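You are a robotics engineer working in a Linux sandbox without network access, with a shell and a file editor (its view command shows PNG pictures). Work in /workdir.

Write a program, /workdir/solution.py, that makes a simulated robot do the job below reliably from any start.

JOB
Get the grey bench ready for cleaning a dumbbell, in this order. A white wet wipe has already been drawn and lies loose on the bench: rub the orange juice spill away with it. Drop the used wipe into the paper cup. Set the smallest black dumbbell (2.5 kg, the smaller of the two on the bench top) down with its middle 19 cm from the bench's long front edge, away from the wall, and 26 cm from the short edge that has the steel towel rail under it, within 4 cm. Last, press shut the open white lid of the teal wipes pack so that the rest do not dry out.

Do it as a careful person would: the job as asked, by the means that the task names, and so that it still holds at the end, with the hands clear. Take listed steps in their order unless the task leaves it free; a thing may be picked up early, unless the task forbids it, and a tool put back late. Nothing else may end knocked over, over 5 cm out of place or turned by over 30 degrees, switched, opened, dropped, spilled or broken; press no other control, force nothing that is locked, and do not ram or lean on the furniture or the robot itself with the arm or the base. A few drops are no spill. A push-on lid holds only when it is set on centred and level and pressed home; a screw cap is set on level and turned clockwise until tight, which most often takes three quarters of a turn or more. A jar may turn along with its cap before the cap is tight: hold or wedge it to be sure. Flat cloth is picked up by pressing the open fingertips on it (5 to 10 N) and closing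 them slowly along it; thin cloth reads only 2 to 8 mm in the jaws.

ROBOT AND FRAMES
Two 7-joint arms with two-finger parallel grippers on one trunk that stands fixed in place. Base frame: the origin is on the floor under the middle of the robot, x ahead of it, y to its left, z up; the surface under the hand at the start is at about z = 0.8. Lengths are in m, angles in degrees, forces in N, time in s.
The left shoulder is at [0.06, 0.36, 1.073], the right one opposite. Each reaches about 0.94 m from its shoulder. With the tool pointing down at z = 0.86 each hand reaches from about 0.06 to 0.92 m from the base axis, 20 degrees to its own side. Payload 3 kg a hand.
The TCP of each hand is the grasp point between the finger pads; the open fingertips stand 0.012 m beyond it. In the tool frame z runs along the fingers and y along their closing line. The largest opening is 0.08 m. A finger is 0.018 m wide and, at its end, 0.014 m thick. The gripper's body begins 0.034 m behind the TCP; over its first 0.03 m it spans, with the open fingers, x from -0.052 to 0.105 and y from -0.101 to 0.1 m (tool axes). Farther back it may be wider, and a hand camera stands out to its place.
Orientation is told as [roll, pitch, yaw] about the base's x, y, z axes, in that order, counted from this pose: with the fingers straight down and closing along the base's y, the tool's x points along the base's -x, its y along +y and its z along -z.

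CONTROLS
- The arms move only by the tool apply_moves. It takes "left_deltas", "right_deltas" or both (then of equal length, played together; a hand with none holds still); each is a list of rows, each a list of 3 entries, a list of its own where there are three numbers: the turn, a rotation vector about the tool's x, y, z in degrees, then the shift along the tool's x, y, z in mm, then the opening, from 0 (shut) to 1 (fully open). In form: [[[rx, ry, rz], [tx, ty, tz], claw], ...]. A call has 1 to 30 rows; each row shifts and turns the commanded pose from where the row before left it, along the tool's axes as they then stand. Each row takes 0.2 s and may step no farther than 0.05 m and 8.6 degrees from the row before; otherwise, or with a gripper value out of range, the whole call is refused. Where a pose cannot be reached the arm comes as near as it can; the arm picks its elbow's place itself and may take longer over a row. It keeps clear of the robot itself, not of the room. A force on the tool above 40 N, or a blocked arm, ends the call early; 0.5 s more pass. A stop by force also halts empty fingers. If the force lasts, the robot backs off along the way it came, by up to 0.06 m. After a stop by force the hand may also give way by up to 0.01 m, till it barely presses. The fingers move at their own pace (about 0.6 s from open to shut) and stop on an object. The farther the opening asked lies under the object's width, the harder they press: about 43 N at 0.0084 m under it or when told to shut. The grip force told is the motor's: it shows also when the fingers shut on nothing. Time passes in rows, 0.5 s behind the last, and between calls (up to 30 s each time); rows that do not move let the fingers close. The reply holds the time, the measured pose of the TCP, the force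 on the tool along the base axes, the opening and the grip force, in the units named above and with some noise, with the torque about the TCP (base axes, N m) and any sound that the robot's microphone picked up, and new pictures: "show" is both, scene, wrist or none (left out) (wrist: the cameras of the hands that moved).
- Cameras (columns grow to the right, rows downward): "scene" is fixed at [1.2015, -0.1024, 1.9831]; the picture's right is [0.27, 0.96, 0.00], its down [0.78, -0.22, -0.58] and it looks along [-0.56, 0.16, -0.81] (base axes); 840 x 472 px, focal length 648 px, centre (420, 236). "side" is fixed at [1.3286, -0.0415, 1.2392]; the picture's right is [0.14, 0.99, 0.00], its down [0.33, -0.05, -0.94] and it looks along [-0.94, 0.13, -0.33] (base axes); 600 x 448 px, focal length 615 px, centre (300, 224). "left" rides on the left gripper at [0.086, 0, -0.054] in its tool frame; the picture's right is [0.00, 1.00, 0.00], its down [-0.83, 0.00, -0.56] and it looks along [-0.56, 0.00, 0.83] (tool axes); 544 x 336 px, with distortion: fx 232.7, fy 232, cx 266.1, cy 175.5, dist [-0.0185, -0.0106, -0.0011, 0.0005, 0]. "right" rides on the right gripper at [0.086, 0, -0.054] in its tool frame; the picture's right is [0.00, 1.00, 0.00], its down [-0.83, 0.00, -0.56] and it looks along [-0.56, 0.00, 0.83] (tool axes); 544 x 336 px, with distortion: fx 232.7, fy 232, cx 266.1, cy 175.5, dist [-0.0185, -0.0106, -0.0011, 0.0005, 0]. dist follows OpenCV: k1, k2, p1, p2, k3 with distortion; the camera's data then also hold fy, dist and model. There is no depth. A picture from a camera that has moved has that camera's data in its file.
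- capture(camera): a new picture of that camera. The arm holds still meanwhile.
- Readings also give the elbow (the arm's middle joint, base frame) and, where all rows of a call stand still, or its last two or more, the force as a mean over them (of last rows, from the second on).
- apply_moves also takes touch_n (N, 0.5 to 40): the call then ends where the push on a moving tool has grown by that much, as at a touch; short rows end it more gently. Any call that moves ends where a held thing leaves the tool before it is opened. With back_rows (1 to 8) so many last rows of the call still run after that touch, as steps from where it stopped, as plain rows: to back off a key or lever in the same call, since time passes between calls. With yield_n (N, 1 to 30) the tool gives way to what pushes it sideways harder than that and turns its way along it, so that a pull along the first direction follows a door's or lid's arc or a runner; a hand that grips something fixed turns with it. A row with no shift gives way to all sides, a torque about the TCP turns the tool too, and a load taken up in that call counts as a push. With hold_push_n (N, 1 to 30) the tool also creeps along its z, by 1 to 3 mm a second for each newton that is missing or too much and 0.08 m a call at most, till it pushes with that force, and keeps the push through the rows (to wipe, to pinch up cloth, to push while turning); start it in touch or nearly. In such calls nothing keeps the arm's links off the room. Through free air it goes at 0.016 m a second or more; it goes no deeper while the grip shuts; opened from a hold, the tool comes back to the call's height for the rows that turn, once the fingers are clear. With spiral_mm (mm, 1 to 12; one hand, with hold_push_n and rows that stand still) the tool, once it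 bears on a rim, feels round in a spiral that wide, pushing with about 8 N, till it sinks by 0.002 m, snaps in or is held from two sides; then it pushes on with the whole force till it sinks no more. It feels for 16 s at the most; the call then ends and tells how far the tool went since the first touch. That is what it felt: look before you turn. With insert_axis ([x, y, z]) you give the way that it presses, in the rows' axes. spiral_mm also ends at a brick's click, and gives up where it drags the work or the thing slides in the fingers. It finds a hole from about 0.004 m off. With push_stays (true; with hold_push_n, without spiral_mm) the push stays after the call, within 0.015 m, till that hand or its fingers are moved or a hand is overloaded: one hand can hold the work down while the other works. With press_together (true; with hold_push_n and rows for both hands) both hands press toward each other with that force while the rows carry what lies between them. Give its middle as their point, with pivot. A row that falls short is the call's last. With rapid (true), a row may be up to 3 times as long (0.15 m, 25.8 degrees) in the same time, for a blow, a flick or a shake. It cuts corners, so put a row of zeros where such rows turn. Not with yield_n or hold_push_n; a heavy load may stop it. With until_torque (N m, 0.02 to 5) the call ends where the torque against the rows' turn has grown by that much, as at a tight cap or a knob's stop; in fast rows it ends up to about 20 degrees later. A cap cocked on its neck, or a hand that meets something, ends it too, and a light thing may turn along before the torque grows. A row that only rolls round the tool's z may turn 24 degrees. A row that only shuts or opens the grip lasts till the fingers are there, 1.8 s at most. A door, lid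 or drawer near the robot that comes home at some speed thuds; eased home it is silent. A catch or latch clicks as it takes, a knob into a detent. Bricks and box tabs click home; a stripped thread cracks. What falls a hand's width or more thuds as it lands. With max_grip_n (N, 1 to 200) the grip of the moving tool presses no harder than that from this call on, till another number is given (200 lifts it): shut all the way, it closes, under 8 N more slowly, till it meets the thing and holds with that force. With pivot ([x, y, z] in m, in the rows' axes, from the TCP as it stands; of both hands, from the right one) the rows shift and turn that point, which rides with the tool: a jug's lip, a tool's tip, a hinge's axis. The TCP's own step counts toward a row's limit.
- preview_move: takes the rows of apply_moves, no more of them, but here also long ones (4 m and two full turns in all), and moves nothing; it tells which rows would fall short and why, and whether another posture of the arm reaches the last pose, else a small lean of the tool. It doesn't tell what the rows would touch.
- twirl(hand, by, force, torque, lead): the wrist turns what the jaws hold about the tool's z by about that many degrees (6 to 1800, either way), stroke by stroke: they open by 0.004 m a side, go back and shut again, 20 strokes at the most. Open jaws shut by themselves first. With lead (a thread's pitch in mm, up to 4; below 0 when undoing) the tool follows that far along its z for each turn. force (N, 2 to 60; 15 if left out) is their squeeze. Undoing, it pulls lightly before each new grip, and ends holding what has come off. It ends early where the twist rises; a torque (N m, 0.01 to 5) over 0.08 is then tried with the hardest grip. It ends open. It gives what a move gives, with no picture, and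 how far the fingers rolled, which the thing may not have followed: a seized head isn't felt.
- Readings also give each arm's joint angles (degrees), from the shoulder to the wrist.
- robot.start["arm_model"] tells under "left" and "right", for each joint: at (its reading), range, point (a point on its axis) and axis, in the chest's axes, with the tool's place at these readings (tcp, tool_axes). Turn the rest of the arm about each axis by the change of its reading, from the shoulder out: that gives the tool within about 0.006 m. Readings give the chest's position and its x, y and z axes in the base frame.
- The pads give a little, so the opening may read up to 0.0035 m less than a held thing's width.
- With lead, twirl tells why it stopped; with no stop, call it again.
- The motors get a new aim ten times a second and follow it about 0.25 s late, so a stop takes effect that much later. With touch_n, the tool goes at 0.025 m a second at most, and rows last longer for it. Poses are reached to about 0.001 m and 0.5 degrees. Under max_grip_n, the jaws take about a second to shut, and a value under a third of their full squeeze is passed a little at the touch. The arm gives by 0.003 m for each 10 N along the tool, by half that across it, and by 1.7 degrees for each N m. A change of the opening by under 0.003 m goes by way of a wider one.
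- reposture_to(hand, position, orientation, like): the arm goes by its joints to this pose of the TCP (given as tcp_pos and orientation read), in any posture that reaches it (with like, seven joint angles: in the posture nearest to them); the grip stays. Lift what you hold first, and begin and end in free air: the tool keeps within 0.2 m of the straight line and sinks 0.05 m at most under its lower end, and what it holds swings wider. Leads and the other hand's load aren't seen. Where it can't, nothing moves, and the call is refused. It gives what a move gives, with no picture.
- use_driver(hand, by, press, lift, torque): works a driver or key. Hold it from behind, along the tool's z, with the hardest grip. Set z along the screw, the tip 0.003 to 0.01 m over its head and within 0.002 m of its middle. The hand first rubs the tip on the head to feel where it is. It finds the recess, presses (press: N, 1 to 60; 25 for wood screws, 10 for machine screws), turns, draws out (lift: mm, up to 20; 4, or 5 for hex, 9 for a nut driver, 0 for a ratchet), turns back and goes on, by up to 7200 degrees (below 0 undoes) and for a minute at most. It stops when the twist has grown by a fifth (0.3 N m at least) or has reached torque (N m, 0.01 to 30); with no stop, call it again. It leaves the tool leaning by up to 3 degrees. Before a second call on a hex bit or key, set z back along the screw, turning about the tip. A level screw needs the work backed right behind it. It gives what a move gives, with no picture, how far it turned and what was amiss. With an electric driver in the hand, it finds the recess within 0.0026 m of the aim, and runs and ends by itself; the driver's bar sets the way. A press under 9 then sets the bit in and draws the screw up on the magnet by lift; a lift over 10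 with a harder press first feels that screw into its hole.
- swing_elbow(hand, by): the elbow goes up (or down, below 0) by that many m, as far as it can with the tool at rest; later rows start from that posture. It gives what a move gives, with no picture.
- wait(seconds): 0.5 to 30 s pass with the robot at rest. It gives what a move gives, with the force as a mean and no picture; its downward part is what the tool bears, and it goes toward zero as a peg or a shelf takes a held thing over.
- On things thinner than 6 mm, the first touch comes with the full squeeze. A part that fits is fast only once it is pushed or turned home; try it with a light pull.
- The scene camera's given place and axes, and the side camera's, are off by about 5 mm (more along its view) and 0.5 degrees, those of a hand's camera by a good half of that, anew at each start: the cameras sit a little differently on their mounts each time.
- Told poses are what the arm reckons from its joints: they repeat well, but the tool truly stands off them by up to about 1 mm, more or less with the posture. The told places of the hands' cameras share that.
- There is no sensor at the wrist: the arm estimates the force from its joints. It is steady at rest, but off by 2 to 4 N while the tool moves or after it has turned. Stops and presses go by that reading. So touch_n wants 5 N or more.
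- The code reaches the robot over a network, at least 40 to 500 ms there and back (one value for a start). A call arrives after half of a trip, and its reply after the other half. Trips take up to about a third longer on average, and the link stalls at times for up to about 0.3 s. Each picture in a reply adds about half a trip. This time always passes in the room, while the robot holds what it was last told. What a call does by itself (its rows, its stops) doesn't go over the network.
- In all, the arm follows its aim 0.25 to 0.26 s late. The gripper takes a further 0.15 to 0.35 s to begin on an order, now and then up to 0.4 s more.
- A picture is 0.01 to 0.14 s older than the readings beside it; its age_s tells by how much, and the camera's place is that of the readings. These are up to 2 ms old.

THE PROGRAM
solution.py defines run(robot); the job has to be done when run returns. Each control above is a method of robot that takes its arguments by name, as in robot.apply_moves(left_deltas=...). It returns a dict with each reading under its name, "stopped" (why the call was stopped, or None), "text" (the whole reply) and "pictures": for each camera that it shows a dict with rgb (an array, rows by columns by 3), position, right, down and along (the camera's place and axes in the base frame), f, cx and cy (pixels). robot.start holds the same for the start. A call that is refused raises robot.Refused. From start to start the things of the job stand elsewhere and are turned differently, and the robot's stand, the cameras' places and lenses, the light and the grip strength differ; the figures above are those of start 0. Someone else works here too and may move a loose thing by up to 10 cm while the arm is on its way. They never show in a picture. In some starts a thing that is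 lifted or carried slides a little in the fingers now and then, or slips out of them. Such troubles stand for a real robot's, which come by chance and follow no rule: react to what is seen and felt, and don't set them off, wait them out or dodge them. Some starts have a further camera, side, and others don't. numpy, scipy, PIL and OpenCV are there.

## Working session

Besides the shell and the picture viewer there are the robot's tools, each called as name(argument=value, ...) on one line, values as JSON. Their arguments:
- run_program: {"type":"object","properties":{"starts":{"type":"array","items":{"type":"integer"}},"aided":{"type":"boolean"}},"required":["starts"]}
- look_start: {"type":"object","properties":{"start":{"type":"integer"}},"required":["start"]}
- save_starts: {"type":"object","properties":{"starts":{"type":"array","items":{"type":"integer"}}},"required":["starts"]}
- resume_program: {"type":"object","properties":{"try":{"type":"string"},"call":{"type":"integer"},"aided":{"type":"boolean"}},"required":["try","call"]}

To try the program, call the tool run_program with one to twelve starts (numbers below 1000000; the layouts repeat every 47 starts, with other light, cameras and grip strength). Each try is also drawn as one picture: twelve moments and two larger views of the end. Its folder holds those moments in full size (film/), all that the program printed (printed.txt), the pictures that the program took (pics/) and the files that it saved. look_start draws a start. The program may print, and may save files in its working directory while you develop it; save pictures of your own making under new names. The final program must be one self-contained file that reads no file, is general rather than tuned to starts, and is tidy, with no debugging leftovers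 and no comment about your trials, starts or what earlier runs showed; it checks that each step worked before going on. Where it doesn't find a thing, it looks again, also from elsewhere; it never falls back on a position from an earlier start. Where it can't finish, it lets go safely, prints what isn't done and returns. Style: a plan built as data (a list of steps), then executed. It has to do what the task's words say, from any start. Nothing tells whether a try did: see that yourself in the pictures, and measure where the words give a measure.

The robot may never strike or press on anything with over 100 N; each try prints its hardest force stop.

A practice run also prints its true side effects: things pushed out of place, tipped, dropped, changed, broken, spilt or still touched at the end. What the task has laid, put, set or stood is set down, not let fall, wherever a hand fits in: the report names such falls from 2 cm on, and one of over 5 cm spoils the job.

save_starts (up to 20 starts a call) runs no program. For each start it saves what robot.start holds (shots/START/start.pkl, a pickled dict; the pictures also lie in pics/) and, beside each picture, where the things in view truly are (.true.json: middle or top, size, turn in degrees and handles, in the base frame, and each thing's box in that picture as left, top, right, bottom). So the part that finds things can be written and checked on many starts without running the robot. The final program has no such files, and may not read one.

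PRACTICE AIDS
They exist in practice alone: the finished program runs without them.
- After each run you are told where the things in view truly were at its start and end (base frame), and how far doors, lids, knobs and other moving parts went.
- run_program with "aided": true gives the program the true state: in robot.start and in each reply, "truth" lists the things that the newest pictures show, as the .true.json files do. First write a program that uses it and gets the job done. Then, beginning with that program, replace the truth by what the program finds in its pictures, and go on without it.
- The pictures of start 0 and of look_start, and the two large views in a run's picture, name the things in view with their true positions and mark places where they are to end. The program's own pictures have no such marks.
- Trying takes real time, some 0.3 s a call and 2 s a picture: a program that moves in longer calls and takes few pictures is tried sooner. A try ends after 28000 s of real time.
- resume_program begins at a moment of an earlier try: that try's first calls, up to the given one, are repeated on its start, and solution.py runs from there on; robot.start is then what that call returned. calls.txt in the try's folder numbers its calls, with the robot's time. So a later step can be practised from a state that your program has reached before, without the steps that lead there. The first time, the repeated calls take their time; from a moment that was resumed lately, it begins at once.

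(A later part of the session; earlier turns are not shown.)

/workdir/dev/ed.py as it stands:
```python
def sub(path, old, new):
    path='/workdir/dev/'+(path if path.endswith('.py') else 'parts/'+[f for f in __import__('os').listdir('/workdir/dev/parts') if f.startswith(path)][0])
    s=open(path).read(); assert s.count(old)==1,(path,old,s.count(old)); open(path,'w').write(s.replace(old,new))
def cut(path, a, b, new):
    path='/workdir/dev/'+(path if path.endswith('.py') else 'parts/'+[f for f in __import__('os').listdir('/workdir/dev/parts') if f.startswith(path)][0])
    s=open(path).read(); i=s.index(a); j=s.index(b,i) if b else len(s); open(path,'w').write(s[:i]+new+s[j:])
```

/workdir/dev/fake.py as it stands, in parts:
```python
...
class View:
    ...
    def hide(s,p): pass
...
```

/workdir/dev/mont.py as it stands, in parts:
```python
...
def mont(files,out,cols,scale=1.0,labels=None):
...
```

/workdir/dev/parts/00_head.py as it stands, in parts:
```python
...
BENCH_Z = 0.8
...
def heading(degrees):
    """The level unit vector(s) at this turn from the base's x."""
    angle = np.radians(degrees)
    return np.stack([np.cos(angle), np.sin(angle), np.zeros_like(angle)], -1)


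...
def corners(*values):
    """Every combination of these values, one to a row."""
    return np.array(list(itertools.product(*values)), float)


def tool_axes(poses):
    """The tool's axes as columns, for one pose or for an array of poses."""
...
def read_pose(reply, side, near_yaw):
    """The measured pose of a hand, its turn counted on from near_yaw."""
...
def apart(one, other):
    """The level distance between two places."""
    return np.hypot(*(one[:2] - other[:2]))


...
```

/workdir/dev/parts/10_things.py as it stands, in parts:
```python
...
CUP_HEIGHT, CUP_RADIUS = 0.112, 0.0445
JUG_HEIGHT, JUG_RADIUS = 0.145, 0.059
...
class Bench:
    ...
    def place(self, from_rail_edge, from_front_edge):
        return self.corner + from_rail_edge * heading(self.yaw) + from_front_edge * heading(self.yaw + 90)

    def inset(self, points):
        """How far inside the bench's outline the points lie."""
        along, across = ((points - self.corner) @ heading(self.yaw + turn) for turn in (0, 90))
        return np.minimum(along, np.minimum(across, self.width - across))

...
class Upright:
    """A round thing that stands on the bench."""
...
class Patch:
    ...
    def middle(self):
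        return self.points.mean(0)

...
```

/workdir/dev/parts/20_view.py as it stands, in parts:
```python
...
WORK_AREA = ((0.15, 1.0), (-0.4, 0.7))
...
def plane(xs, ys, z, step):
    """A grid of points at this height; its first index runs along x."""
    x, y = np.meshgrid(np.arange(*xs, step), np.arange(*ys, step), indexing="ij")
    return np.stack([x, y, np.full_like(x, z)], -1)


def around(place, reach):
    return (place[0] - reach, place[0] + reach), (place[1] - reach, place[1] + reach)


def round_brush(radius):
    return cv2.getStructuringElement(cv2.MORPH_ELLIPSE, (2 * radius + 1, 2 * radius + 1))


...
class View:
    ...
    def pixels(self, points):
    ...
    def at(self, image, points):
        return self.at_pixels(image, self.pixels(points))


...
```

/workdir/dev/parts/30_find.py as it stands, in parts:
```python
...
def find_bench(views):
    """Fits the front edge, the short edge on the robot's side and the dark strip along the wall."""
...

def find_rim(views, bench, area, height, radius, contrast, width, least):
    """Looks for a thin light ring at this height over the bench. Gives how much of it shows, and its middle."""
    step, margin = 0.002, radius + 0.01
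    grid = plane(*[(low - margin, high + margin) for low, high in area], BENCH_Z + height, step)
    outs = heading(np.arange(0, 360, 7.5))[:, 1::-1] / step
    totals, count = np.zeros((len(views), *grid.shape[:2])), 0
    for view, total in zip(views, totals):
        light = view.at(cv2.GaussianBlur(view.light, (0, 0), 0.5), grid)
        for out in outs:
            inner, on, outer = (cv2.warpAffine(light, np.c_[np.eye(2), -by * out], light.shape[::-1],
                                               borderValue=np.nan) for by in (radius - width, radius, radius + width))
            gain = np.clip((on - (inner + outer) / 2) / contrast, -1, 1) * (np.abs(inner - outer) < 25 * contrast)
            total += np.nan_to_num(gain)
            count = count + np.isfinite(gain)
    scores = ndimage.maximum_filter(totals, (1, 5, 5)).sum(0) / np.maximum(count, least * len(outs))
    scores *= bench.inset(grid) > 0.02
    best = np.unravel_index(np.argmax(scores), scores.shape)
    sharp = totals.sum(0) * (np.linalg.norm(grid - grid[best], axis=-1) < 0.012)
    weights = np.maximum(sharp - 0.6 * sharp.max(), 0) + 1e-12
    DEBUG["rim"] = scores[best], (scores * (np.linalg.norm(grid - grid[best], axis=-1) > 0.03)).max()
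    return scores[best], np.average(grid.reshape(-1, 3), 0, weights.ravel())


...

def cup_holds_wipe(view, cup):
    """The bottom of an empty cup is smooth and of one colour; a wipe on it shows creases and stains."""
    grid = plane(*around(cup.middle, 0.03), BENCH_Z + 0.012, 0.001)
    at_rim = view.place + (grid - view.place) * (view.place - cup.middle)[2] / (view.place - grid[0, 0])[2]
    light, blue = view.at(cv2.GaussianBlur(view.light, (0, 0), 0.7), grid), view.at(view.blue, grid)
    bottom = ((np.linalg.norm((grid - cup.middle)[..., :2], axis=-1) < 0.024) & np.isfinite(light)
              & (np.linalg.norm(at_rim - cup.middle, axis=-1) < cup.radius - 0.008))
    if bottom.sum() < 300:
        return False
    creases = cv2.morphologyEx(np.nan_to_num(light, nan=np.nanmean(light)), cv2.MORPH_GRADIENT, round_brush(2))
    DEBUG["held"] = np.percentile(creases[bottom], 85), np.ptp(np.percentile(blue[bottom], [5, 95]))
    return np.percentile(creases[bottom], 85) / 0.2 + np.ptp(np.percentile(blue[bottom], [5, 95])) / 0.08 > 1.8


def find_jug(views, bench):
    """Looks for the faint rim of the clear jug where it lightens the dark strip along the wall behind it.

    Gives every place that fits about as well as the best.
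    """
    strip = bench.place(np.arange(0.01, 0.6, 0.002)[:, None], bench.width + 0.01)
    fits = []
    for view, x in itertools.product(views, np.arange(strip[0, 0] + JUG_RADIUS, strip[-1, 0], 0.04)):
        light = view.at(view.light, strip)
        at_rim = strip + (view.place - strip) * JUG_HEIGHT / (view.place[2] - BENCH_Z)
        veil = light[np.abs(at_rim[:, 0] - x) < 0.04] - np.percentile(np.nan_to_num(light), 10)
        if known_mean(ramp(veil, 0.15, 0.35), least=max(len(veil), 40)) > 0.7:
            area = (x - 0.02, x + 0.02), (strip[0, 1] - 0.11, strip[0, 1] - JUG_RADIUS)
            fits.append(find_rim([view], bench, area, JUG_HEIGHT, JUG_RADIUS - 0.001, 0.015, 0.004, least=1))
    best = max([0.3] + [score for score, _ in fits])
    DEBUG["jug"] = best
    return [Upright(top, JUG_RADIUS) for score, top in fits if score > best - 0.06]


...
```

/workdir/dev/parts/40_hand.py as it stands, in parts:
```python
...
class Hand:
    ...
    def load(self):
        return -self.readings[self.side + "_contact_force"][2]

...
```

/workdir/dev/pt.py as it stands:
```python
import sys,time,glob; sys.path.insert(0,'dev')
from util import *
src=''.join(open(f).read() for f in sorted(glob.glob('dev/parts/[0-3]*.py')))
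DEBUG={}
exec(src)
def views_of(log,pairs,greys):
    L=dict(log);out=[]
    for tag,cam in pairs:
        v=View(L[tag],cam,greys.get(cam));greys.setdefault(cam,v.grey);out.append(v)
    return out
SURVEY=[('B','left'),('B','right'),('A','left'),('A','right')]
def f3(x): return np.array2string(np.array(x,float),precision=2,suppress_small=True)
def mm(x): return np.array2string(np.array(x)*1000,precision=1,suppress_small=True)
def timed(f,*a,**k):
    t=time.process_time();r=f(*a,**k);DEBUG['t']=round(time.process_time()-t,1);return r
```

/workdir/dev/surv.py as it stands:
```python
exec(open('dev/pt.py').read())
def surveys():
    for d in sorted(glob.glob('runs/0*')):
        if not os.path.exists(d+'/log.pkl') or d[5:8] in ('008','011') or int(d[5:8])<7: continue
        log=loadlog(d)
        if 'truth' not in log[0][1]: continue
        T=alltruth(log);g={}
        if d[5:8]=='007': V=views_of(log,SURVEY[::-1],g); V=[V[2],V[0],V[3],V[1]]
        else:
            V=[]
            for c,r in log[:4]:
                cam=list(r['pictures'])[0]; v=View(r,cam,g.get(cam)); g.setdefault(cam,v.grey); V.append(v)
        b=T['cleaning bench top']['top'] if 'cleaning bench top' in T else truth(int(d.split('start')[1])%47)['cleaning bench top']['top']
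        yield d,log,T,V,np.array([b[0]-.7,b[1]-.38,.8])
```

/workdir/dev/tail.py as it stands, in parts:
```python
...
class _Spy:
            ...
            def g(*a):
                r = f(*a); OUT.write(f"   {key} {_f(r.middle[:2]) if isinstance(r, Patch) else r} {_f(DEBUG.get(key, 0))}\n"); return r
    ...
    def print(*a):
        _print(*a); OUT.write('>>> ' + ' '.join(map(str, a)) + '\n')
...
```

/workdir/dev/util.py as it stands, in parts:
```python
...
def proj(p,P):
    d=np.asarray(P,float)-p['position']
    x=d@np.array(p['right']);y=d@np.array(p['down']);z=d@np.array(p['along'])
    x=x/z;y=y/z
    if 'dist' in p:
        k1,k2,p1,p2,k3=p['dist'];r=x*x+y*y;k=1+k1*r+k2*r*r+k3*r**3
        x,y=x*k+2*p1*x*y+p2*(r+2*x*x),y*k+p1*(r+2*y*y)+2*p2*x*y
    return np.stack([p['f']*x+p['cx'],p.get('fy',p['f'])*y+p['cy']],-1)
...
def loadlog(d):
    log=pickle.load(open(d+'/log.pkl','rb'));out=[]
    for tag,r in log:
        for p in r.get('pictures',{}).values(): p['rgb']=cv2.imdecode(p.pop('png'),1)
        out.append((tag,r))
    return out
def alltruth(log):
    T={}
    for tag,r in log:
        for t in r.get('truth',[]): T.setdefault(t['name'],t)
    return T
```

View /workdir/runs/013_start11/film.png

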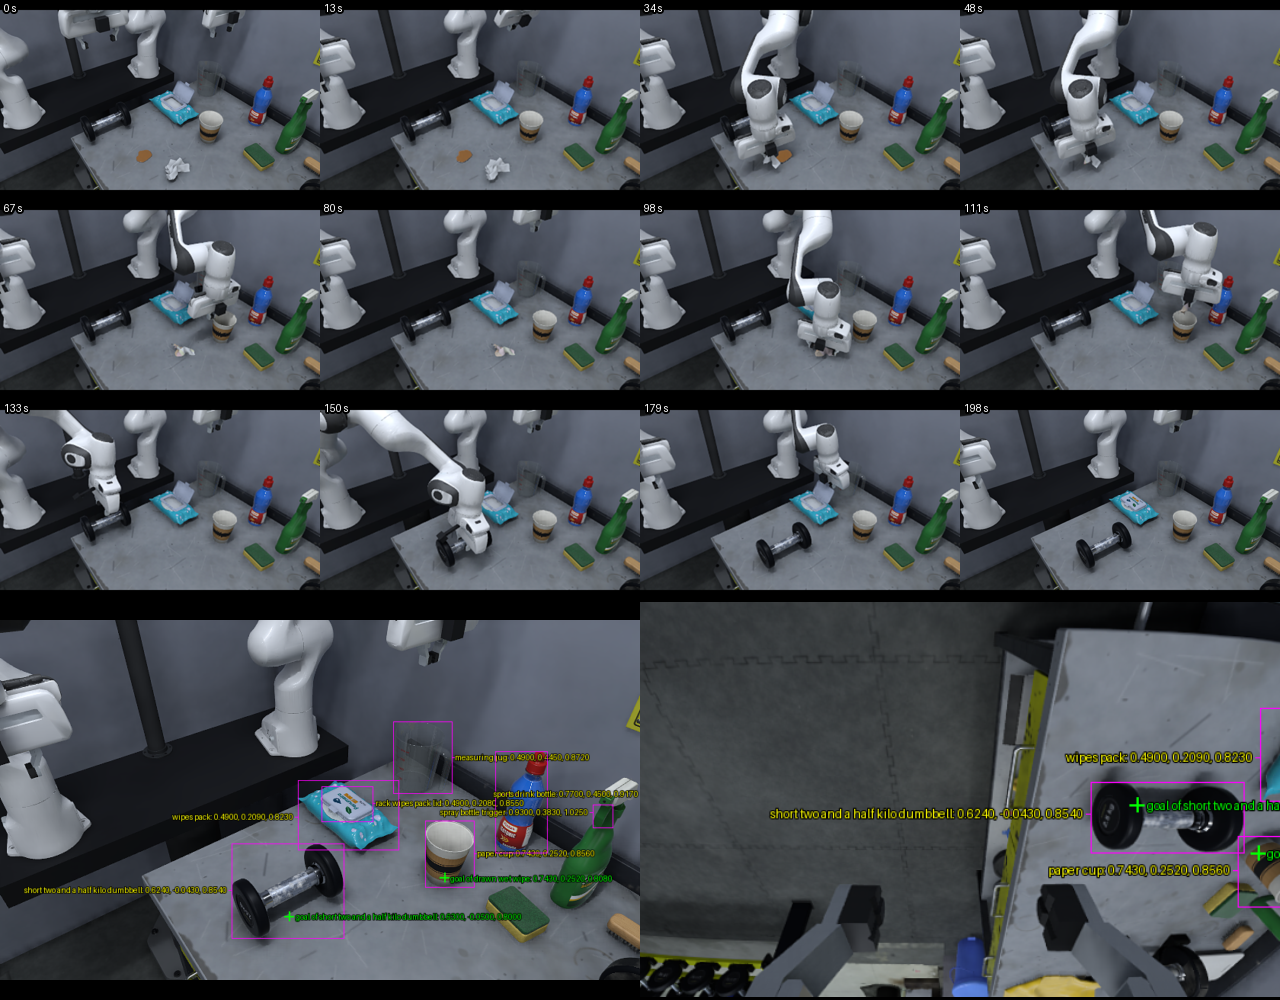

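```bash
cd /workdir && grep -h 'home_in cup' runs/01[023]*/trace.txt | cut -c1-100; grep -H 'held' runs/01[023]*/trace.txt | cut -c6-100 | tr '\n' ';'; cat dev/util.py dev/mont.py
```

```text
   home_in cup [0.691 0.317] score=[0.938 0.572] err=[-0.    -0.002]
   home_in cup None score=[0.738 0.579]
   home_in cup [0.61 0.3 ] score=[0.819 0.5  ] err=[-0.002 -0.006]
   home_in cup [0.651 0.346] score=[0.892 0.522] err=[ 0.001 -0.005]
   home_in cup [0.657 0.38 ] score=[0.758 0.506] err=[-0.003 -0.004]
   home_in cup [0.665 0.275] score=[0.938 0.475] err=[ 0.002 -0.002]
   home_in cup [0.678 0.162] score=[0.767 0.692] err=[-0.005 -0.008]
   home_in cup None score=[0.686 0.54 ]
   home_in cup [0.661 0.277] score=[0.769 0.631] err=[-0.002  0.   ]
   home_in cup None score=[0.747 0.694]
   home_in cup None score=[0.695 0.573]
   home_in cup None score=[0.557 0.532]
   home_in cup [0.631 0.164] score=[1.007 0.529] err=[ 0.    -0.005]
   home_in cup [0.682 0.165] score=[0.938 0.621] err=[-0.001 -0.005]
   home_in cup None score=[0.59  0.535]
   home_in cup None score=[0.701 0.566]
   home_in cup [0.648 0.347] score=[1.059 0.649] err=[-0.002 -0.004]
   home_in cup [0.709 0.27 ] score=[0.909 0.533] err=[-0.002 -0.003]
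010_start13/trace.txt:   held True [0.346 0.235];010_start2/trace.txt:   held True [0.712 0.166];010_start55/trace.txt:   held True [0.628 0.23 ];010_start59/trace.txt:   held True [0.338 0.218];010_start6/trace.txt:   held True [0.223 0.191];010_start62/trace.txt:   held True [0.23  0.288];010_start66/trace.txt:   held True [0.308 0.241];010_start7/trace.txt:   held True [0.343 0.139];012_start17/trace.txt:   held True [0.332 0.252];012_start3/trace.txt:   held True [0.26  0.219];012_start48/trace.txt:   held True [0.526 0.294];012_start51/trace.txt:   held True [0.615 0.111];012_start55/trace.txt:   held True [0.7   0.303];012_start57/trace.txt:   held True [0.528 0.194];012_start61/trace.txt:   held True [0.481 0.217];012_start65/trace.txt:   held True [0.28  0.222];013_start10/trace.txt:   held False [0.226 0.031];013_start10/trace.txt:   held False [0.221 0.028];013_start10/trace.txt:   held False [0.227 0.029];013_start10/trace.txt:   held False [0.219 0.029];013_start10/trace.txt:   held False [0.235 0.033];013_start10/trace.txt:   held False [0.219 0.032];013_start11/trace.txt:   held False [0.085 0.016];013_start11/trace.txt:   held True [0.265 0.089];013_start12/trace.txt:   held False [0.089 0.018];013_start12/trace.txt:   held False [0.208 0.027];013_start12/trace.txt:   held True [0.213 0.093];013_start14/trace.txt:   held True [0.49  0.137];013_start15/trace.txt:   held True [0.212 0.124];013_start16/trace.txt:   held True [0.199 0.135];013_start4/trace.txt:   held False [0.231 0.051];013_start4/trace.txt:   held False [0.211 0.059];013_start4/trace.txt:   held True [0.222 0.062];013_start5/trace.txt:   held False [0.211 0.036];013_start5/trace.txt:   held True [0.24  0.049];import json,pickle,glob,os,numpy as np,cv2
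from scipy.spatial.transform import Rotation as Rot
np.set_printoptions(precision=4,suppress=True,linewidth=200)
R0=np.diag([-1.,1,-1])
def toolR(o): return Rot.from_euler('xyz',o,degrees=True).as_matrix()@R0
def start(s): return pickle.load(open(f'/workdir/shots/{s}/start.pkl','rb'))
def truth(s):
    T={}
    for f in glob.glob(f'/workdir/shots/{s}/pics/*.true.json'):
        for t in json.load(open(f))['things']: T[t['name']]=t
    return T
def loadpic(f):
    p=json.load(open(f[:-4]+'.json')); p['rgb']=cv2.imread(f)[:,:,::-1].copy(); return p
def proj(p,P):
    d=np.asarray(P,float)-p['position']
    x=d@np.array(p['right']);y=d@np.array(p['down']);z=d@np.array(p['along'])
    x=x/z;y=y/z
    if 'dist' in p:
        k1,k2,p1,p2,k3=p['dist'];r=x*x+y*y;k=1+k1*r+k2*r*r+k3*r**3
        x,y=x*k+2*p1*x*y+p2*(r+2*x*x),y*k+p1*(r+2*y*y)+2*p2*x*y
    return np.stack([p['f']*x+p['cx'],p.get('fy',p['f'])*y+p['cy']],-1)
def ray(p,uv):
    uv=np.atleast_2d(np.array(uv,float))
    K=np.array([[p['f'],0,p['cx']],[0,p.get('fy',p['f']),p['cy']],[0,0,1]])
    n=cv2.undistortPoints(uv[:,None],K,np.array(p.get('dist',[0]*5),float))[:,0]
    return n[:,:1]*p['right']+n[:,1:]*p['down']+np.array(p['along'])
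def onplane(p,uv,n,p0):
    d=ray(p,uv);t=((np.array(p0)-p['position'])@n)/(d@n);return p['position']+d*t[:,None]
def ortho(p,O,U,V,nu,nv,step):
    u,v=np.meshgrid(np.arange(nu)*step,np.arange(nv)*step)
    P=np.array(O)+u[...,None]*np.array(U)+v[...,None]*np.array(V)
    uv=proj(p,P).astype(np.float32)
    return cv2.remap(p['rgb'],uv[...,0],uv[...,1],cv2.INTER_CUBIC)[:,:,::-1].copy()
def grid(im,step,every,u0,v0,su=1,sv=1):
    n=int(round(every/step))
    ov=im.copy()
    for i in range(0,im.shape[1],n): cv2.line(ov,(i,0),(i,im.shape[0]),(0,255,0),1)
    for j in range(0,im.shape[0],n): cv2.line(ov,(0,j),(im.shape[1],j),(0,255,0),1)
    im=cv2.addWeighted(im,.75,ov,.25,0)
    for i in range(0,im.shape[1],n): cv2.putText(im,'%d'%round(1000*(u0+su*i*step)),(i+1,im.shape[0]-4),0,.35,(0,255,255),1)
    for j in range(0,im.shape[0],n): cv2.putText(im,'%d'%round(1000*(v0+sv*j*step)),(1,j+10),0,.35,(0,255,255),1)
    return im
def loadlog(d):
    log=pickle.load(open(d+'/log.pkl','rb'));out=[]
    for tag,r in log:
        for p in r.get('pictures',{}).values(): p['rgb']=cv2.imdecode(p.pop('png'),1)
        out.append((tag,r))
    return out
def alltruth(log):
    T={}
    for tag,r in log:
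        for t in r.get('truth',[]): T.setdefault(t['name'],t)
    return T
import sys,cv2,numpy as np
def mont(files,out,cols,scale=1.0,labels=None):
    ims=[cv2.imread(f) if isinstance(f,str) else f for f in files]
    h=max(i.shape[0] for i in ims); w=max(i.shape[1] for i in ims)
    rows=(len(ims)+cols-1)//cols
    M=np.zeros((rows*h,cols*w,3),np.uint8)
    for k,i in enumerate(ims):
        i=i.copy()
        lab=labels[k] if labels else (files[k][-34:] if isinstance(files[k],str) else str(k))
        cv2.putText(i,lab,(4,14),0,0.45,(0,255,255),1)
        M[k//cols*h:k//cols*h+i.shape[0],k%cols*w:k%cols*w+i.shape[1]]=i
    if scale!=1: M=cv2.resize(M,None,fx=scale,fy=scale,interpolation=cv2.INTER_AREA if scale<1 else cv2.INTER_CUBIC)
    cv2.imwrite(out,M)
if __name__=='__main__':
    mont(sys.argv[4:],sys.argv[1],int(sys.argv[2]),float(sys.argv[3]))
```

```bash
cd /workdir && cat > dev/t12.py <<'EOF'
exec(open('dev/pt.py').read())
import re
from mont import mont
def calls_before(d,pattern):
    out=[];last=None
    for l in open(d+'/trace.txt'):
        m=re.match(r'(\d+) capture',l)
        if m: last=int(m[1])
        if pattern in l: out.append((last,l.strip()))
    return out
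if __name__=='__main__':
    ims=[];labs=[]
    for d in sorted(glob.glob('runs/013*')):
        L=dict(loadlog(d))
        for c,l in calls_before(d,'   held')[:3 if d[-2:]!='10' else 1]:
            r=L[c];p=r['pictures']['left'];T=alltruth([(c,r)])
            top=np.array(T['paper cup']['centre'])+[0,0,.056]
            u,v=proj(p,top).astype(int);im=cv2.copyMakeBorder(p['rgb'],90,90,90,90,0)[v+10:v+170,u+10:u+170,::-1]
            ims.append(cv2.resize(im,None,fx=2,fy=2,interpolation=cv2.INTER_CUBIC));labs.append(d[9:]+l[4:])
    mont(ims,'view/a.png',4,1,labs)
    ims=[];labs=[]
    for d in sorted(glob.glob('runs/013*')):
        L=dict(loadlog(d))
        for c,l in calls_before(d,'home_in cup')[:2]:
            ims.append(L[c]['pictures']['left']['rgb'][:,:,::-1].copy());labs.append(d[9:]+l[11:50])
    mont(ims[:9],'view/b.png',3,.8,labs)
EOF
python3 dev/t12.py
```

```text
(no output)
```

View /workdir/view/a.png

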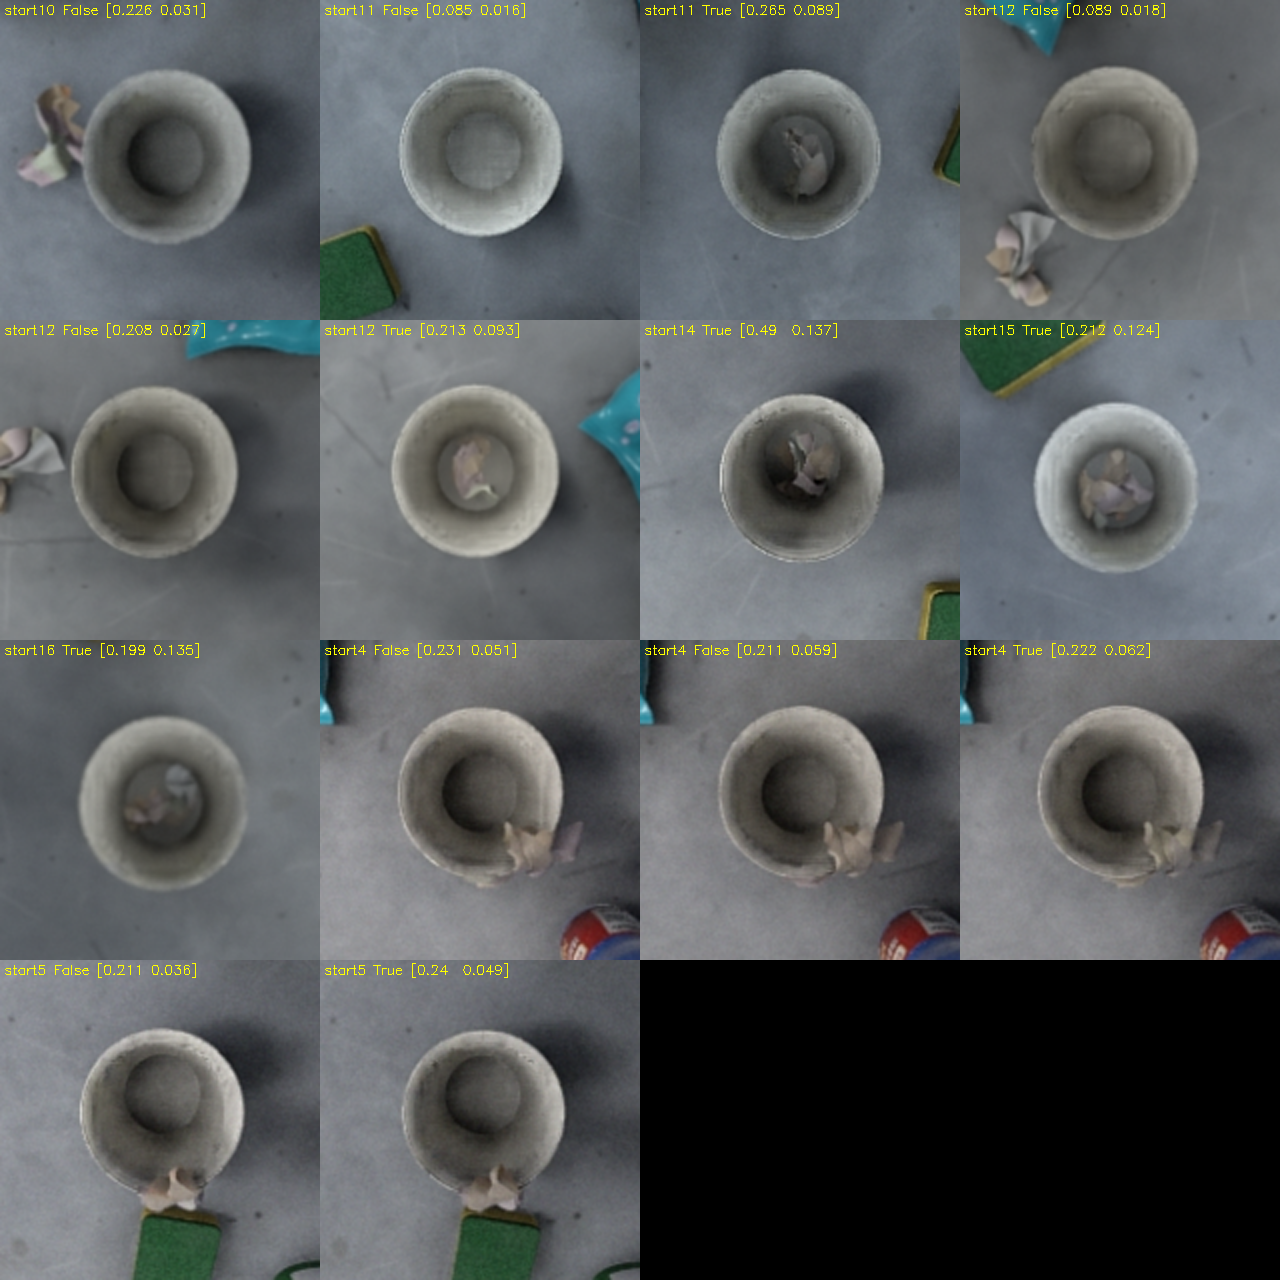

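View /workdir/view/b.png

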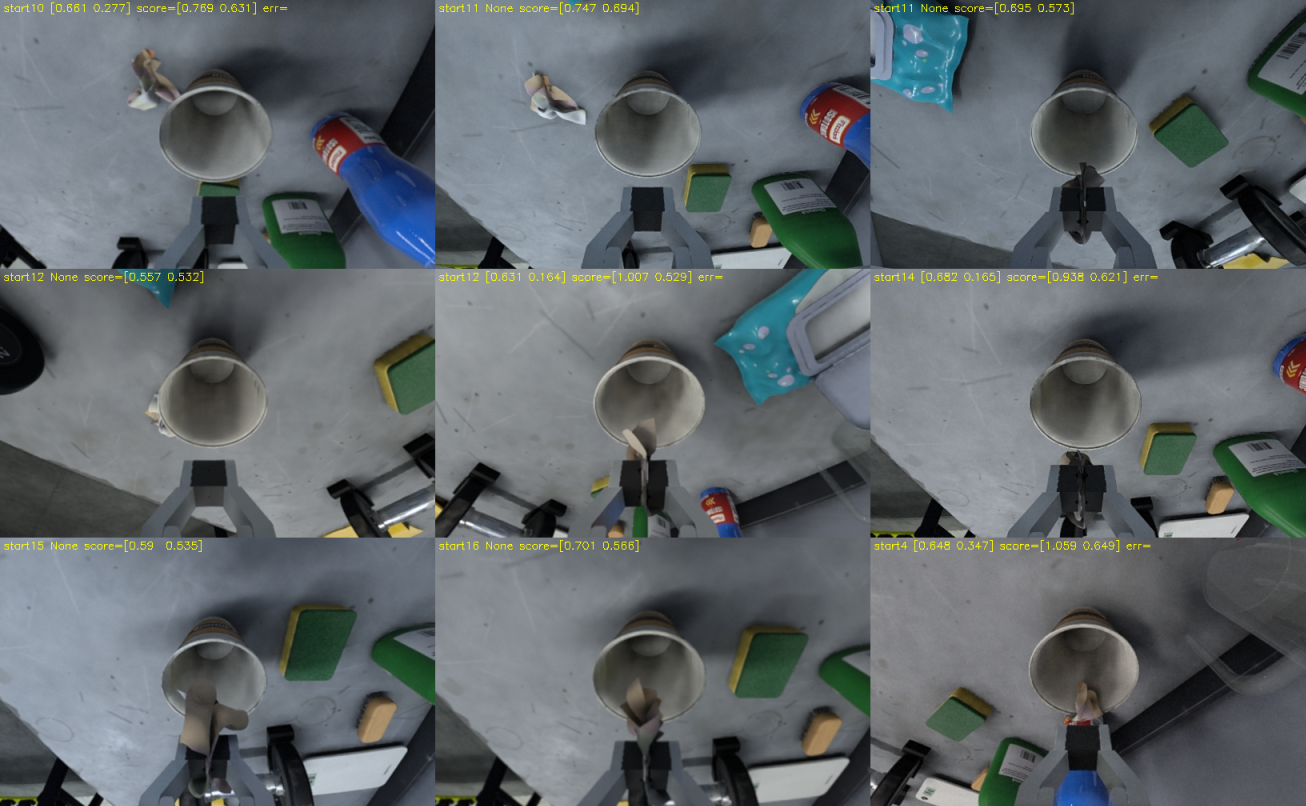

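```bash
cd /workdir && cat > dev/t13.py <<'EOF'
exec(open('dev/t12.py').read().split("if __name__")[0])
import pickle
K=[]
for d in sorted(glob.glob('runs/01[023]*')):
    log=loadlog(d);L=dict(log);g={};V=[]
    for c,r in log[:4]:
        cam=list(r['pictures'])[0]; v=View(r,cam,g.get(cam)); g.setdefault(cam,v.grey); V.append(v)
    B=find_bench(V)
    tags={}
    for pat in ('spot cup','home_in cup','   held'):
        for c,l in calls_before(d,pat): tags[c]=pat.strip()
    for c,tag in tags.items():
        r=L[c];T=alltruth([(c,r)])
        if 'left' not in r['pictures'] or 'paper cup' not in T: continue
        top=np.array(T['paper cup']['centre'])+[0,0,.056];v=View(r,'left',g['left'])
        if apart(v.place,top)>.2 or v.place[2]>1.25: continue
        holds=0.0012<r['left_width']<.006
        if holds: p=read_pose(r,'left',0); v.hide(p[:3]+np.vstack([corners([0.052, -0.052], [-0.009, 0.009], [-0.015, 0.018]),corners([0.02, -0.02], [-0.025, 0.025], [-0.02, 0.025])])@tool_axes(p).T)
        w=T.get('drawn wet wipe');inside=bool(w) and apart(np.array(w['centre']),top)<.03 and w['centre'][2]<.87
        for a in ('orange','teal','gaudy','foreign','dark'): delattr(v,a)
        K.append((d[5:],c,'low' if v.place[2]<1.09 else 'high',tag,v,B,top,inside,holds))
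pickle.dump(K,open('/tmp/cup.pkl','wb'))
print(len(K),sum(k[2]=='low' for k in K),sum(k[7] for k in K))
a=heading(np.arange(0,360,7.5))
for kind in('low','high'):
    P=np.array([[np.nanmedian(k[4].at(k[4].blue,k[6]+r*a)) for r in(.02,.03,.036,.04,.048,.052,.058)] for k in K if k[2]==kind])
    print(kind,f3(P.mean(0)),f3(np.percentile(P[:,2]-P[:,5],[0,5,50,95,100])))
    P=np.array([[np.nanmedian(k[4].at(k[4].light,k[6]+r*a)) for r in np.arange(.034,.053,.001)] for k in K if k[2]==kind])
    print(kind,f3(P.mean(0)))
EOF
python3 dev/t13.py 2>&1 | grep -v Warn
```

```text
  P=np.array([[np.nanmedian(k[4].at(k[4].blue,k[6]+r*a)) for r in(.02,.03,.036,.04,.048,.052,.058)] for k in K if k[2]==kind])
97 27 21
low [  nan -0.11 -0.1  -0.09 -0.02 -0.    0.  ] [-0.12 -0.11 -0.1  -0.08 -0.08]
low [-0.5  -0.49 -0.46 -0.42 -0.39 -0.35 -0.27 -0.24 -0.2  -0.18 -0.16 -0.15 -0.14 -0.15 -0.17 -0.18 -0.21 -0.22 -0.21]
high [-0.12 -0.11 -0.1  -0.09 -0.01 -0.   -0.  ] [-0.11 -0.11 -0.1  -0.09 -0.09]
high [-0.19 -0.15 -0.1  -0.05 -0.01  0.02  0.04  0.05  0.05  0.03  0.03 -0.   -0.05 -0.08 -0.11 -0.13 -0.14 -0.14 -0.15]
```

```bash
cd /workdir && python3 - <<'EOF'
import sys; sys.path.insert(0,'dev')
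from ed import *
cut('30','def find_rim(','def cup_holds_wipe(','''def find_rim(views, bench, area, height, radius, likeness, least):
    """Looks for a ring at this height over the bench. Gives how much of it shows, and its middle.

    likeness(sample) rates a piece of the ring from -1 to 1; sample(feature, by) is what shows so far outside of it.
    """
    step, margin = 0.002, radius + 0.01
    grid = plane(*[(low - margin, high + margin) for low, high in area], BENCH_Z + height, step)
    outs = heading(np.arange(0, 360, 7.5))[:, 1::-1] / step
    totals, count = np.zeros((len(views), *grid.shape[:2])), 0
    for view, total in zip(views, totals):
        images = {"light": view.at(cv2.GaussianBlur(view.light, (0, 0), 0.5), grid), "blue": view.at(view.blue, grid)}
        for out in outs:
            gain = likeness(lambda feature, by: cv2.warpAffine(images[feature], np.c_[np.eye(2), -(radius + by) * out],
                                                               grid.shape[1::-1], borderValue=np.nan))
            total += np.nan_to_num(gain)
            count = count + np.isfinite(gain)
    scores = ndimage.maximum_filter(totals, (1, 5, 5)).sum(0) / np.maximum(count, least * len(outs))
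    scores *= bench.inset(grid) > 0.02
    best = np.unravel_index(np.argmax(scores), scores.shape)
    sharp = totals.sum(0) * (np.linalg.norm(grid - grid[best], axis=-1) < 0.012)
    weights = np.maximum(sharp - 0.6 * sharp.max(), 0) + 1e-12
    DEBUG["rim"] = scores[best], (scores * (np.linalg.norm(grid - grid[best], axis=-1) > 0.03)).max()
    return scores[best], np.average(grid.reshape(-1, 3), 0, weights.ravel())


def light_line(sample, contrast):
    inner, on, outer = (sample("light", by) for by in (-0.004, 0, 0.004))
    return np.clip((on - (inner + outer) / 2) / contrast, -1, 1) * (np.abs(inner - outer) < 25 * contrast)


def find_cup(views, bench, area=WORK_AREA):
    """Looks for the white rim of the paper cup, about an inside that is a little yellower than the bench."""
    def likeness(sample):
        inside = sample("blue", -0.006)
        tint = np.clip((sample("blue", 0.008) - inside) / 0.08, -1, 1) * (np.abs(inside + 0.1) < 0.07)
        return (light_line(sample, 0.06) + tint) / 2

    least = 0.6 if len(views) == 1 else 1.4
    score, top = find_rim(views, bench, area, CUP_HEIGHT, CUP_RADIUS - 0.0015, likeness, least)
    return Upright(top, CUP_RADIUS) if score > 0.55 else None


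''')
sub('30','''            fits.append(find_rim([view], bench, area, JUG_HEIGHT, JUG_RADIUS - 0.001, 0.015, 0.004, least=1))''','''            faint_line = functools.partial(light_line, contrast=0.015)
            fits.append(find_rim([view], bench, area, JUG_HEIGHT, JUG_RADIUS - 0.001, faint_line, least=1))''')
EOF
cat > dev/t14.py <<'EOF'
exec(open('dev/surv.py').read())
import pickle
K=pickle.load(open('/tmp/cup.pkl','rb'))
for kind in('low','high'):
    R=[]
    for d,c,k,tag,v,B,top,inside,holds in K:
        if k!=kind: continue
        C=find_cup([v],B,around(top,.22));R.append([*DEBUG['rim'],*((C.middle-top)[:2]*1000 if C else (99,99))])
    R=np.array(R);print(kind,'true',f3(np.sort(R[:,0])[:6]),'false',f3(np.sort(R[:,1])[-6:]),'err',f3(np.sort(np.hypot(R[:,2],R[:,3]))[-6:]))
R=[]
for d,log,T,V,o in surveys():
    B=find_bench(V);C=timed(find_cup,V,B);top=np.array(T['paper cup']['centre'])
    R.append([*DEBUG['rim'],*((C.middle-top)[:2]*1000 if C else (99,99))])
R=np.array(R);print('survey',len(R),DEBUG['t'],'true',f3(np.sort(R[:,0])[:6]),'false',f3(np.sort(R[:,1])[-6:]),'err',f3(np.sort(np.hypot(R[:,2],R[:,3]))[-6:]))
EOF
python3 dev/t14.py
```

```text
low true [0.49 0.52 0.59 0.62 0.64 0.66] false [0.41 0.42 0.42 0.43 0.54 0.59] err [  5.87   6.82   7.48  10.45 140.01 140.01]
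high true [0.61 0.89 0.89 0.9  0.9  0.91] false [0.41 0.41 0.42 0.45 0.45 0.47] err [5.68 6.13 6.16 6.28 7.61 7.73]
survey 35 1.5 true [0.66 0.69 0.7  0.74 0.76 0.76] false [0.33 0.34 0.35 0.37 0.39 0.4 ] err [5.98 6.06 6.59 6.95 8.22 8.76]
```

```bash
cd /workdir
cat > dev/t14.py <<'EOF'
exec(open('dev/surv.py').read())
from mont import mont
import pickle
K=pickle.load(open('/tmp/cup.pkl','rb'));ims=[];labs=[]
for d,c,k,tag,v,B,top,inside,holds in K:
    C=find_cup([v],B,around(top,.22));s=DEBUG['rim']
    if s[0]<.68 or s[1]>.5:
        print(d,c,k,tag,holds,f3(s),C and mm(C.middle-top))
        r=dict(loadlog('runs/'+d))[c];im=r['pictures']['left']['rgb'][:,:,::-1].copy();im[v.usable==0]//=2
        for p in v.pixels(top+.043*heading(np.arange(0,360,20.))): cv2.circle(im,tuple(p.astype(int).tolist()),1,(0,0,255),-1)
        ims.append(im);labs.append(d+' '+f3(s))
mont(ims[:9],'view/b.png',3,.8,labs)
EOF
python3 dev/t14.py
```

```text
010_start55 42 low spot cup True [0.52 0.33] None
010_start55 45 high spot cup True [0.61 0.33] [ 4.  -3.8 -0. ]
010_start55 67 low spot cup True [0.59 0.35] [-3.7 -4.6  0. ]
010_start62 43 low spot cup True [0.64 0.41] [-0.7 -2.1 -0. ]
012_start55 45 low home_in cup True [0.67 0.36] [-4.1 -4.1  0. ]
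012_start61 41 low home_in cup True [0.72 0.59] [-6.3 -8.4 -0. ]
012_start65 41 low home_in cup True [0.66 0.35] [-5.2 -1.2  0. ]
013_start12 44 low home_in cup False [0.67 0.35] [-4.9  0.9 -0. ]
013_start14 88 low home_in cup True [0.84 0.54] [-2.4 -4.3 -0. ]
013_start15 106 low home_in cup True [0.49 0.38] None
013_start16 88 low home_in cup True [0.62 0.43] [-0.7 -4.8 -0. ]
```

View /workdir/view/b.png

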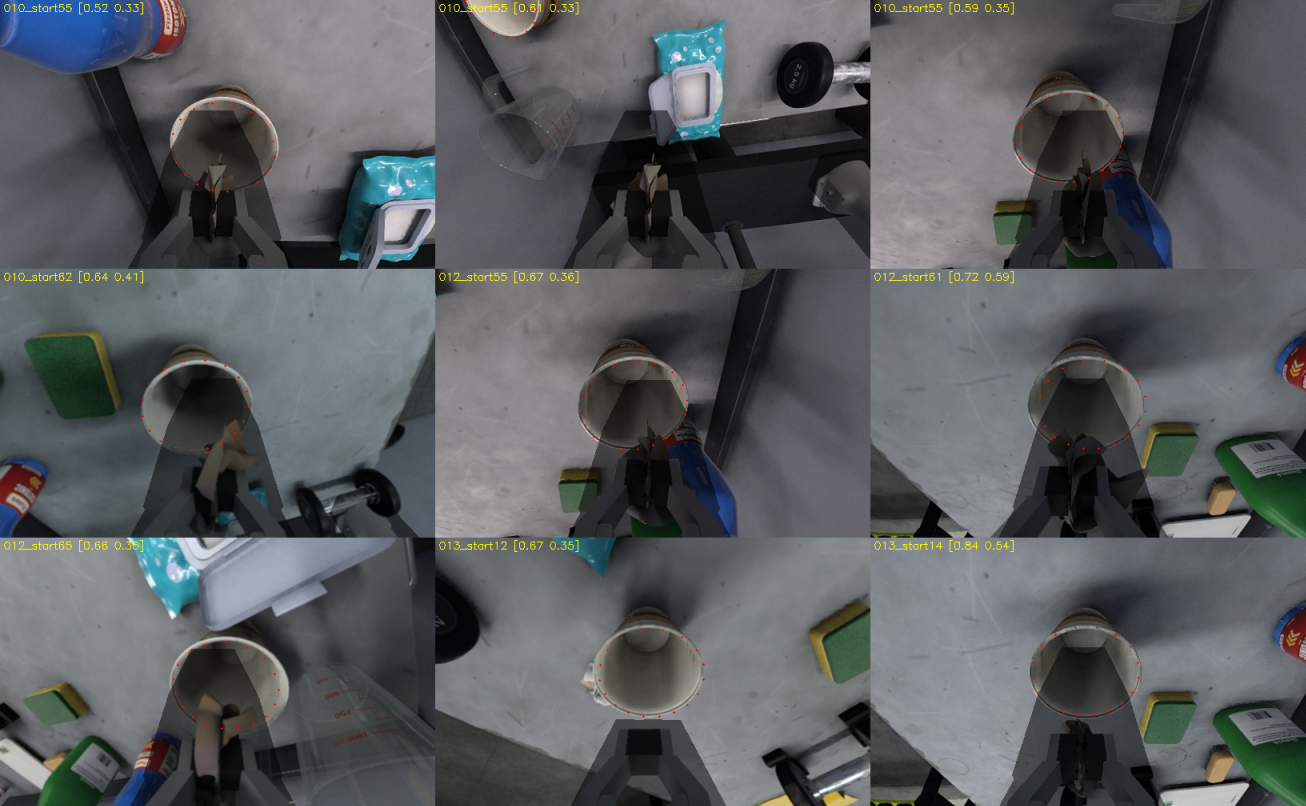

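```bash
cd /workdir && sed -i 's/^        if holds: p=read_pose/        if 0: p=read_pose/' dev/t13.py && python3 dev/t13.py 2>&1 | head -0; cat > dev/t14.py <<'EOF'
exec(open('dev/surv.py').read())
import pickle
K=pickle.load(open('/tmp/cup.pkl','rb'))
for kind in('low','high'):
    R=[]
    for d,c,k,tag,v,B,top,inside,holds in K:
        if k!=kind: continue
        C=find_cup([v],B,around(top,.22));R.append([*DEBUG['rim'],*((C.middle-top)[:2]*1000 if C else (99,99))])
    R=np.array(R);print(kind,'true',f3(np.sort(R[:,0])[:8]),'false',f3(np.sort(R[:,1])[-6:]),'err',f3(np.sort(np.hypot(R[:,2],R[:,3]))[-6:]))
# features for wipe-in-cup
F={0:[],1:[]}
for d,c,k,tag,v,B,top,inside,holds in K:
    if k!='high' or apart(v.place,top)>.09: continue
    cup=find_cup([v],B,around(top,.1))
    if not cup: continue
    grid = plane(*around(cup.middle, 0.03), BENCH_Z + 0.012, 0.001)
    at_rim = v.place + (grid - v.place) * (v.place - cup.middle)[2] / (v.place - grid[0, 0])[2]
    light, blue = v.at(cv2.GaussianBlur(v.light, (0, 0), 0.7), grid), v.at(v.blue, grid)
    rad=np.linalg.norm((grid - cup.middle)[..., :2], axis=-1);ok=np.isfinite(light)&(np.linalg.norm(at_rim - cup.middle, axis=-1) < cup.radius - 0.008)
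    L=np.nan_to_num(light, nan=np.nanmean(light));cre=cv2.morphologyEx(L, cv2.MORPH_GRADIENT, round_brush(2))
    hp=np.abs(L-cv2.GaussianBlur(L,(0,0),4))
    f=[]
    for r in(.016,.019,.024):
        m=ok&(rad<r)
        if m.sum()<200: f=None;break
        f+=[np.percentile(cre[m],70),np.percentile(hp[m],70),np.ptp(np.percentile(blue[m],[5,95]))]
    if f and not (holds and not inside): F[int(inside)].append(f)
    elif f: F[0].append(f)
for k in F:
    A=np.array(F[k]);print(k,len(A));print(np.round(np.percentile(A,[0,10,50,90,100],axis=0),3))
EOF
python3 dev/t14.py
```

```text
low true [0.61 0.64 0.67 0.69 0.71 0.73 0.75 0.75] false [0.42 0.42 0.42 0.43 0.45 0.51] err [5.56 5.61 6.62 7.48 7.51 8.69]
high true [0.61 0.89 0.89 0.9  0.9  0.91 0.93 0.94] false [0.43 0.45 0.46 0.47 0.48 0.48] err [5.68 6.13 6.16 6.28 7.61 7.73]
0 48
[[0.045 0.012 0.008 0.047 0.013 0.009 0.053 0.016 0.01 ]
 [0.052 0.014 0.01  0.054 0.016 0.012 0.063 0.018 0.014]
 [0.107 0.021 0.023 0.126 0.022 0.025 0.141 0.028 0.028]
 [0.155 0.03  0.042 0.165 0.03  0.044 0.179 0.035 0.05 ]
 [0.171 0.033 0.063 0.182 0.031 0.065 0.192 0.039 0.062]]
1 21
[[0.114 0.044 0.059 0.14  0.049 0.086 0.137 0.046 0.089]
 [0.163 0.069 0.097 0.163 0.064 0.094 0.159 0.058 0.112]
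 [0.235 0.101 0.161 0.21  0.087 0.181 0.215 0.089 0.219]
 [0.36  0.173 0.289 0.366 0.173 0.28  0.356 0.175 0.288]
 [0.486 0.18  0.303 0.463 0.189 0.305 0.45  0.188 0.302]]
```

```bash
cd /workdir && python3 - <<'EOF'
import glob,re,numpy as np
S={}
for d in sorted(glob.glob('runs/01[23]*')):
    last={}
    for l in open(d+'/trace.txt'):
        m=re.match(r'   (spot|home_in) (\w+) (None|\[[^]]*\])',l)
        if not m: continue
        p=None if m[3]=='None' else np.array(m[3][1:-1].split(),float)
        if m[1]=='spot': last[m[2]]=p
        else: S.setdefault(m[2],[]).append(-1 if p is None else int(1000*np.linalg.norm(p-last[m[2]])))
for k,v in S.items(): print(k,sorted(v))
EOF
```

```text
wipe [1, 2, 2, 2, 2, 2, 2, 2, 2, 2, 2, 3, 3, 3, 3, 3, 4, 4, 4, 5, 7]
cup [-1, -1, -1, -1, -1, -1, -1, 0, 1, 1, 2, 2, 2, 2, 2, 2, 3, 3]
dumbbell [-1, -1, -1, -1, -1, 0, 0, 1, 1, 1, 1, 2, 2, 2, 3, 3, 4, 5, 6, 93]
pack [0, 0, 1, 1, 2, 2, 2, 2, 2, 2, 2, 3, 3, 4, 5]
```

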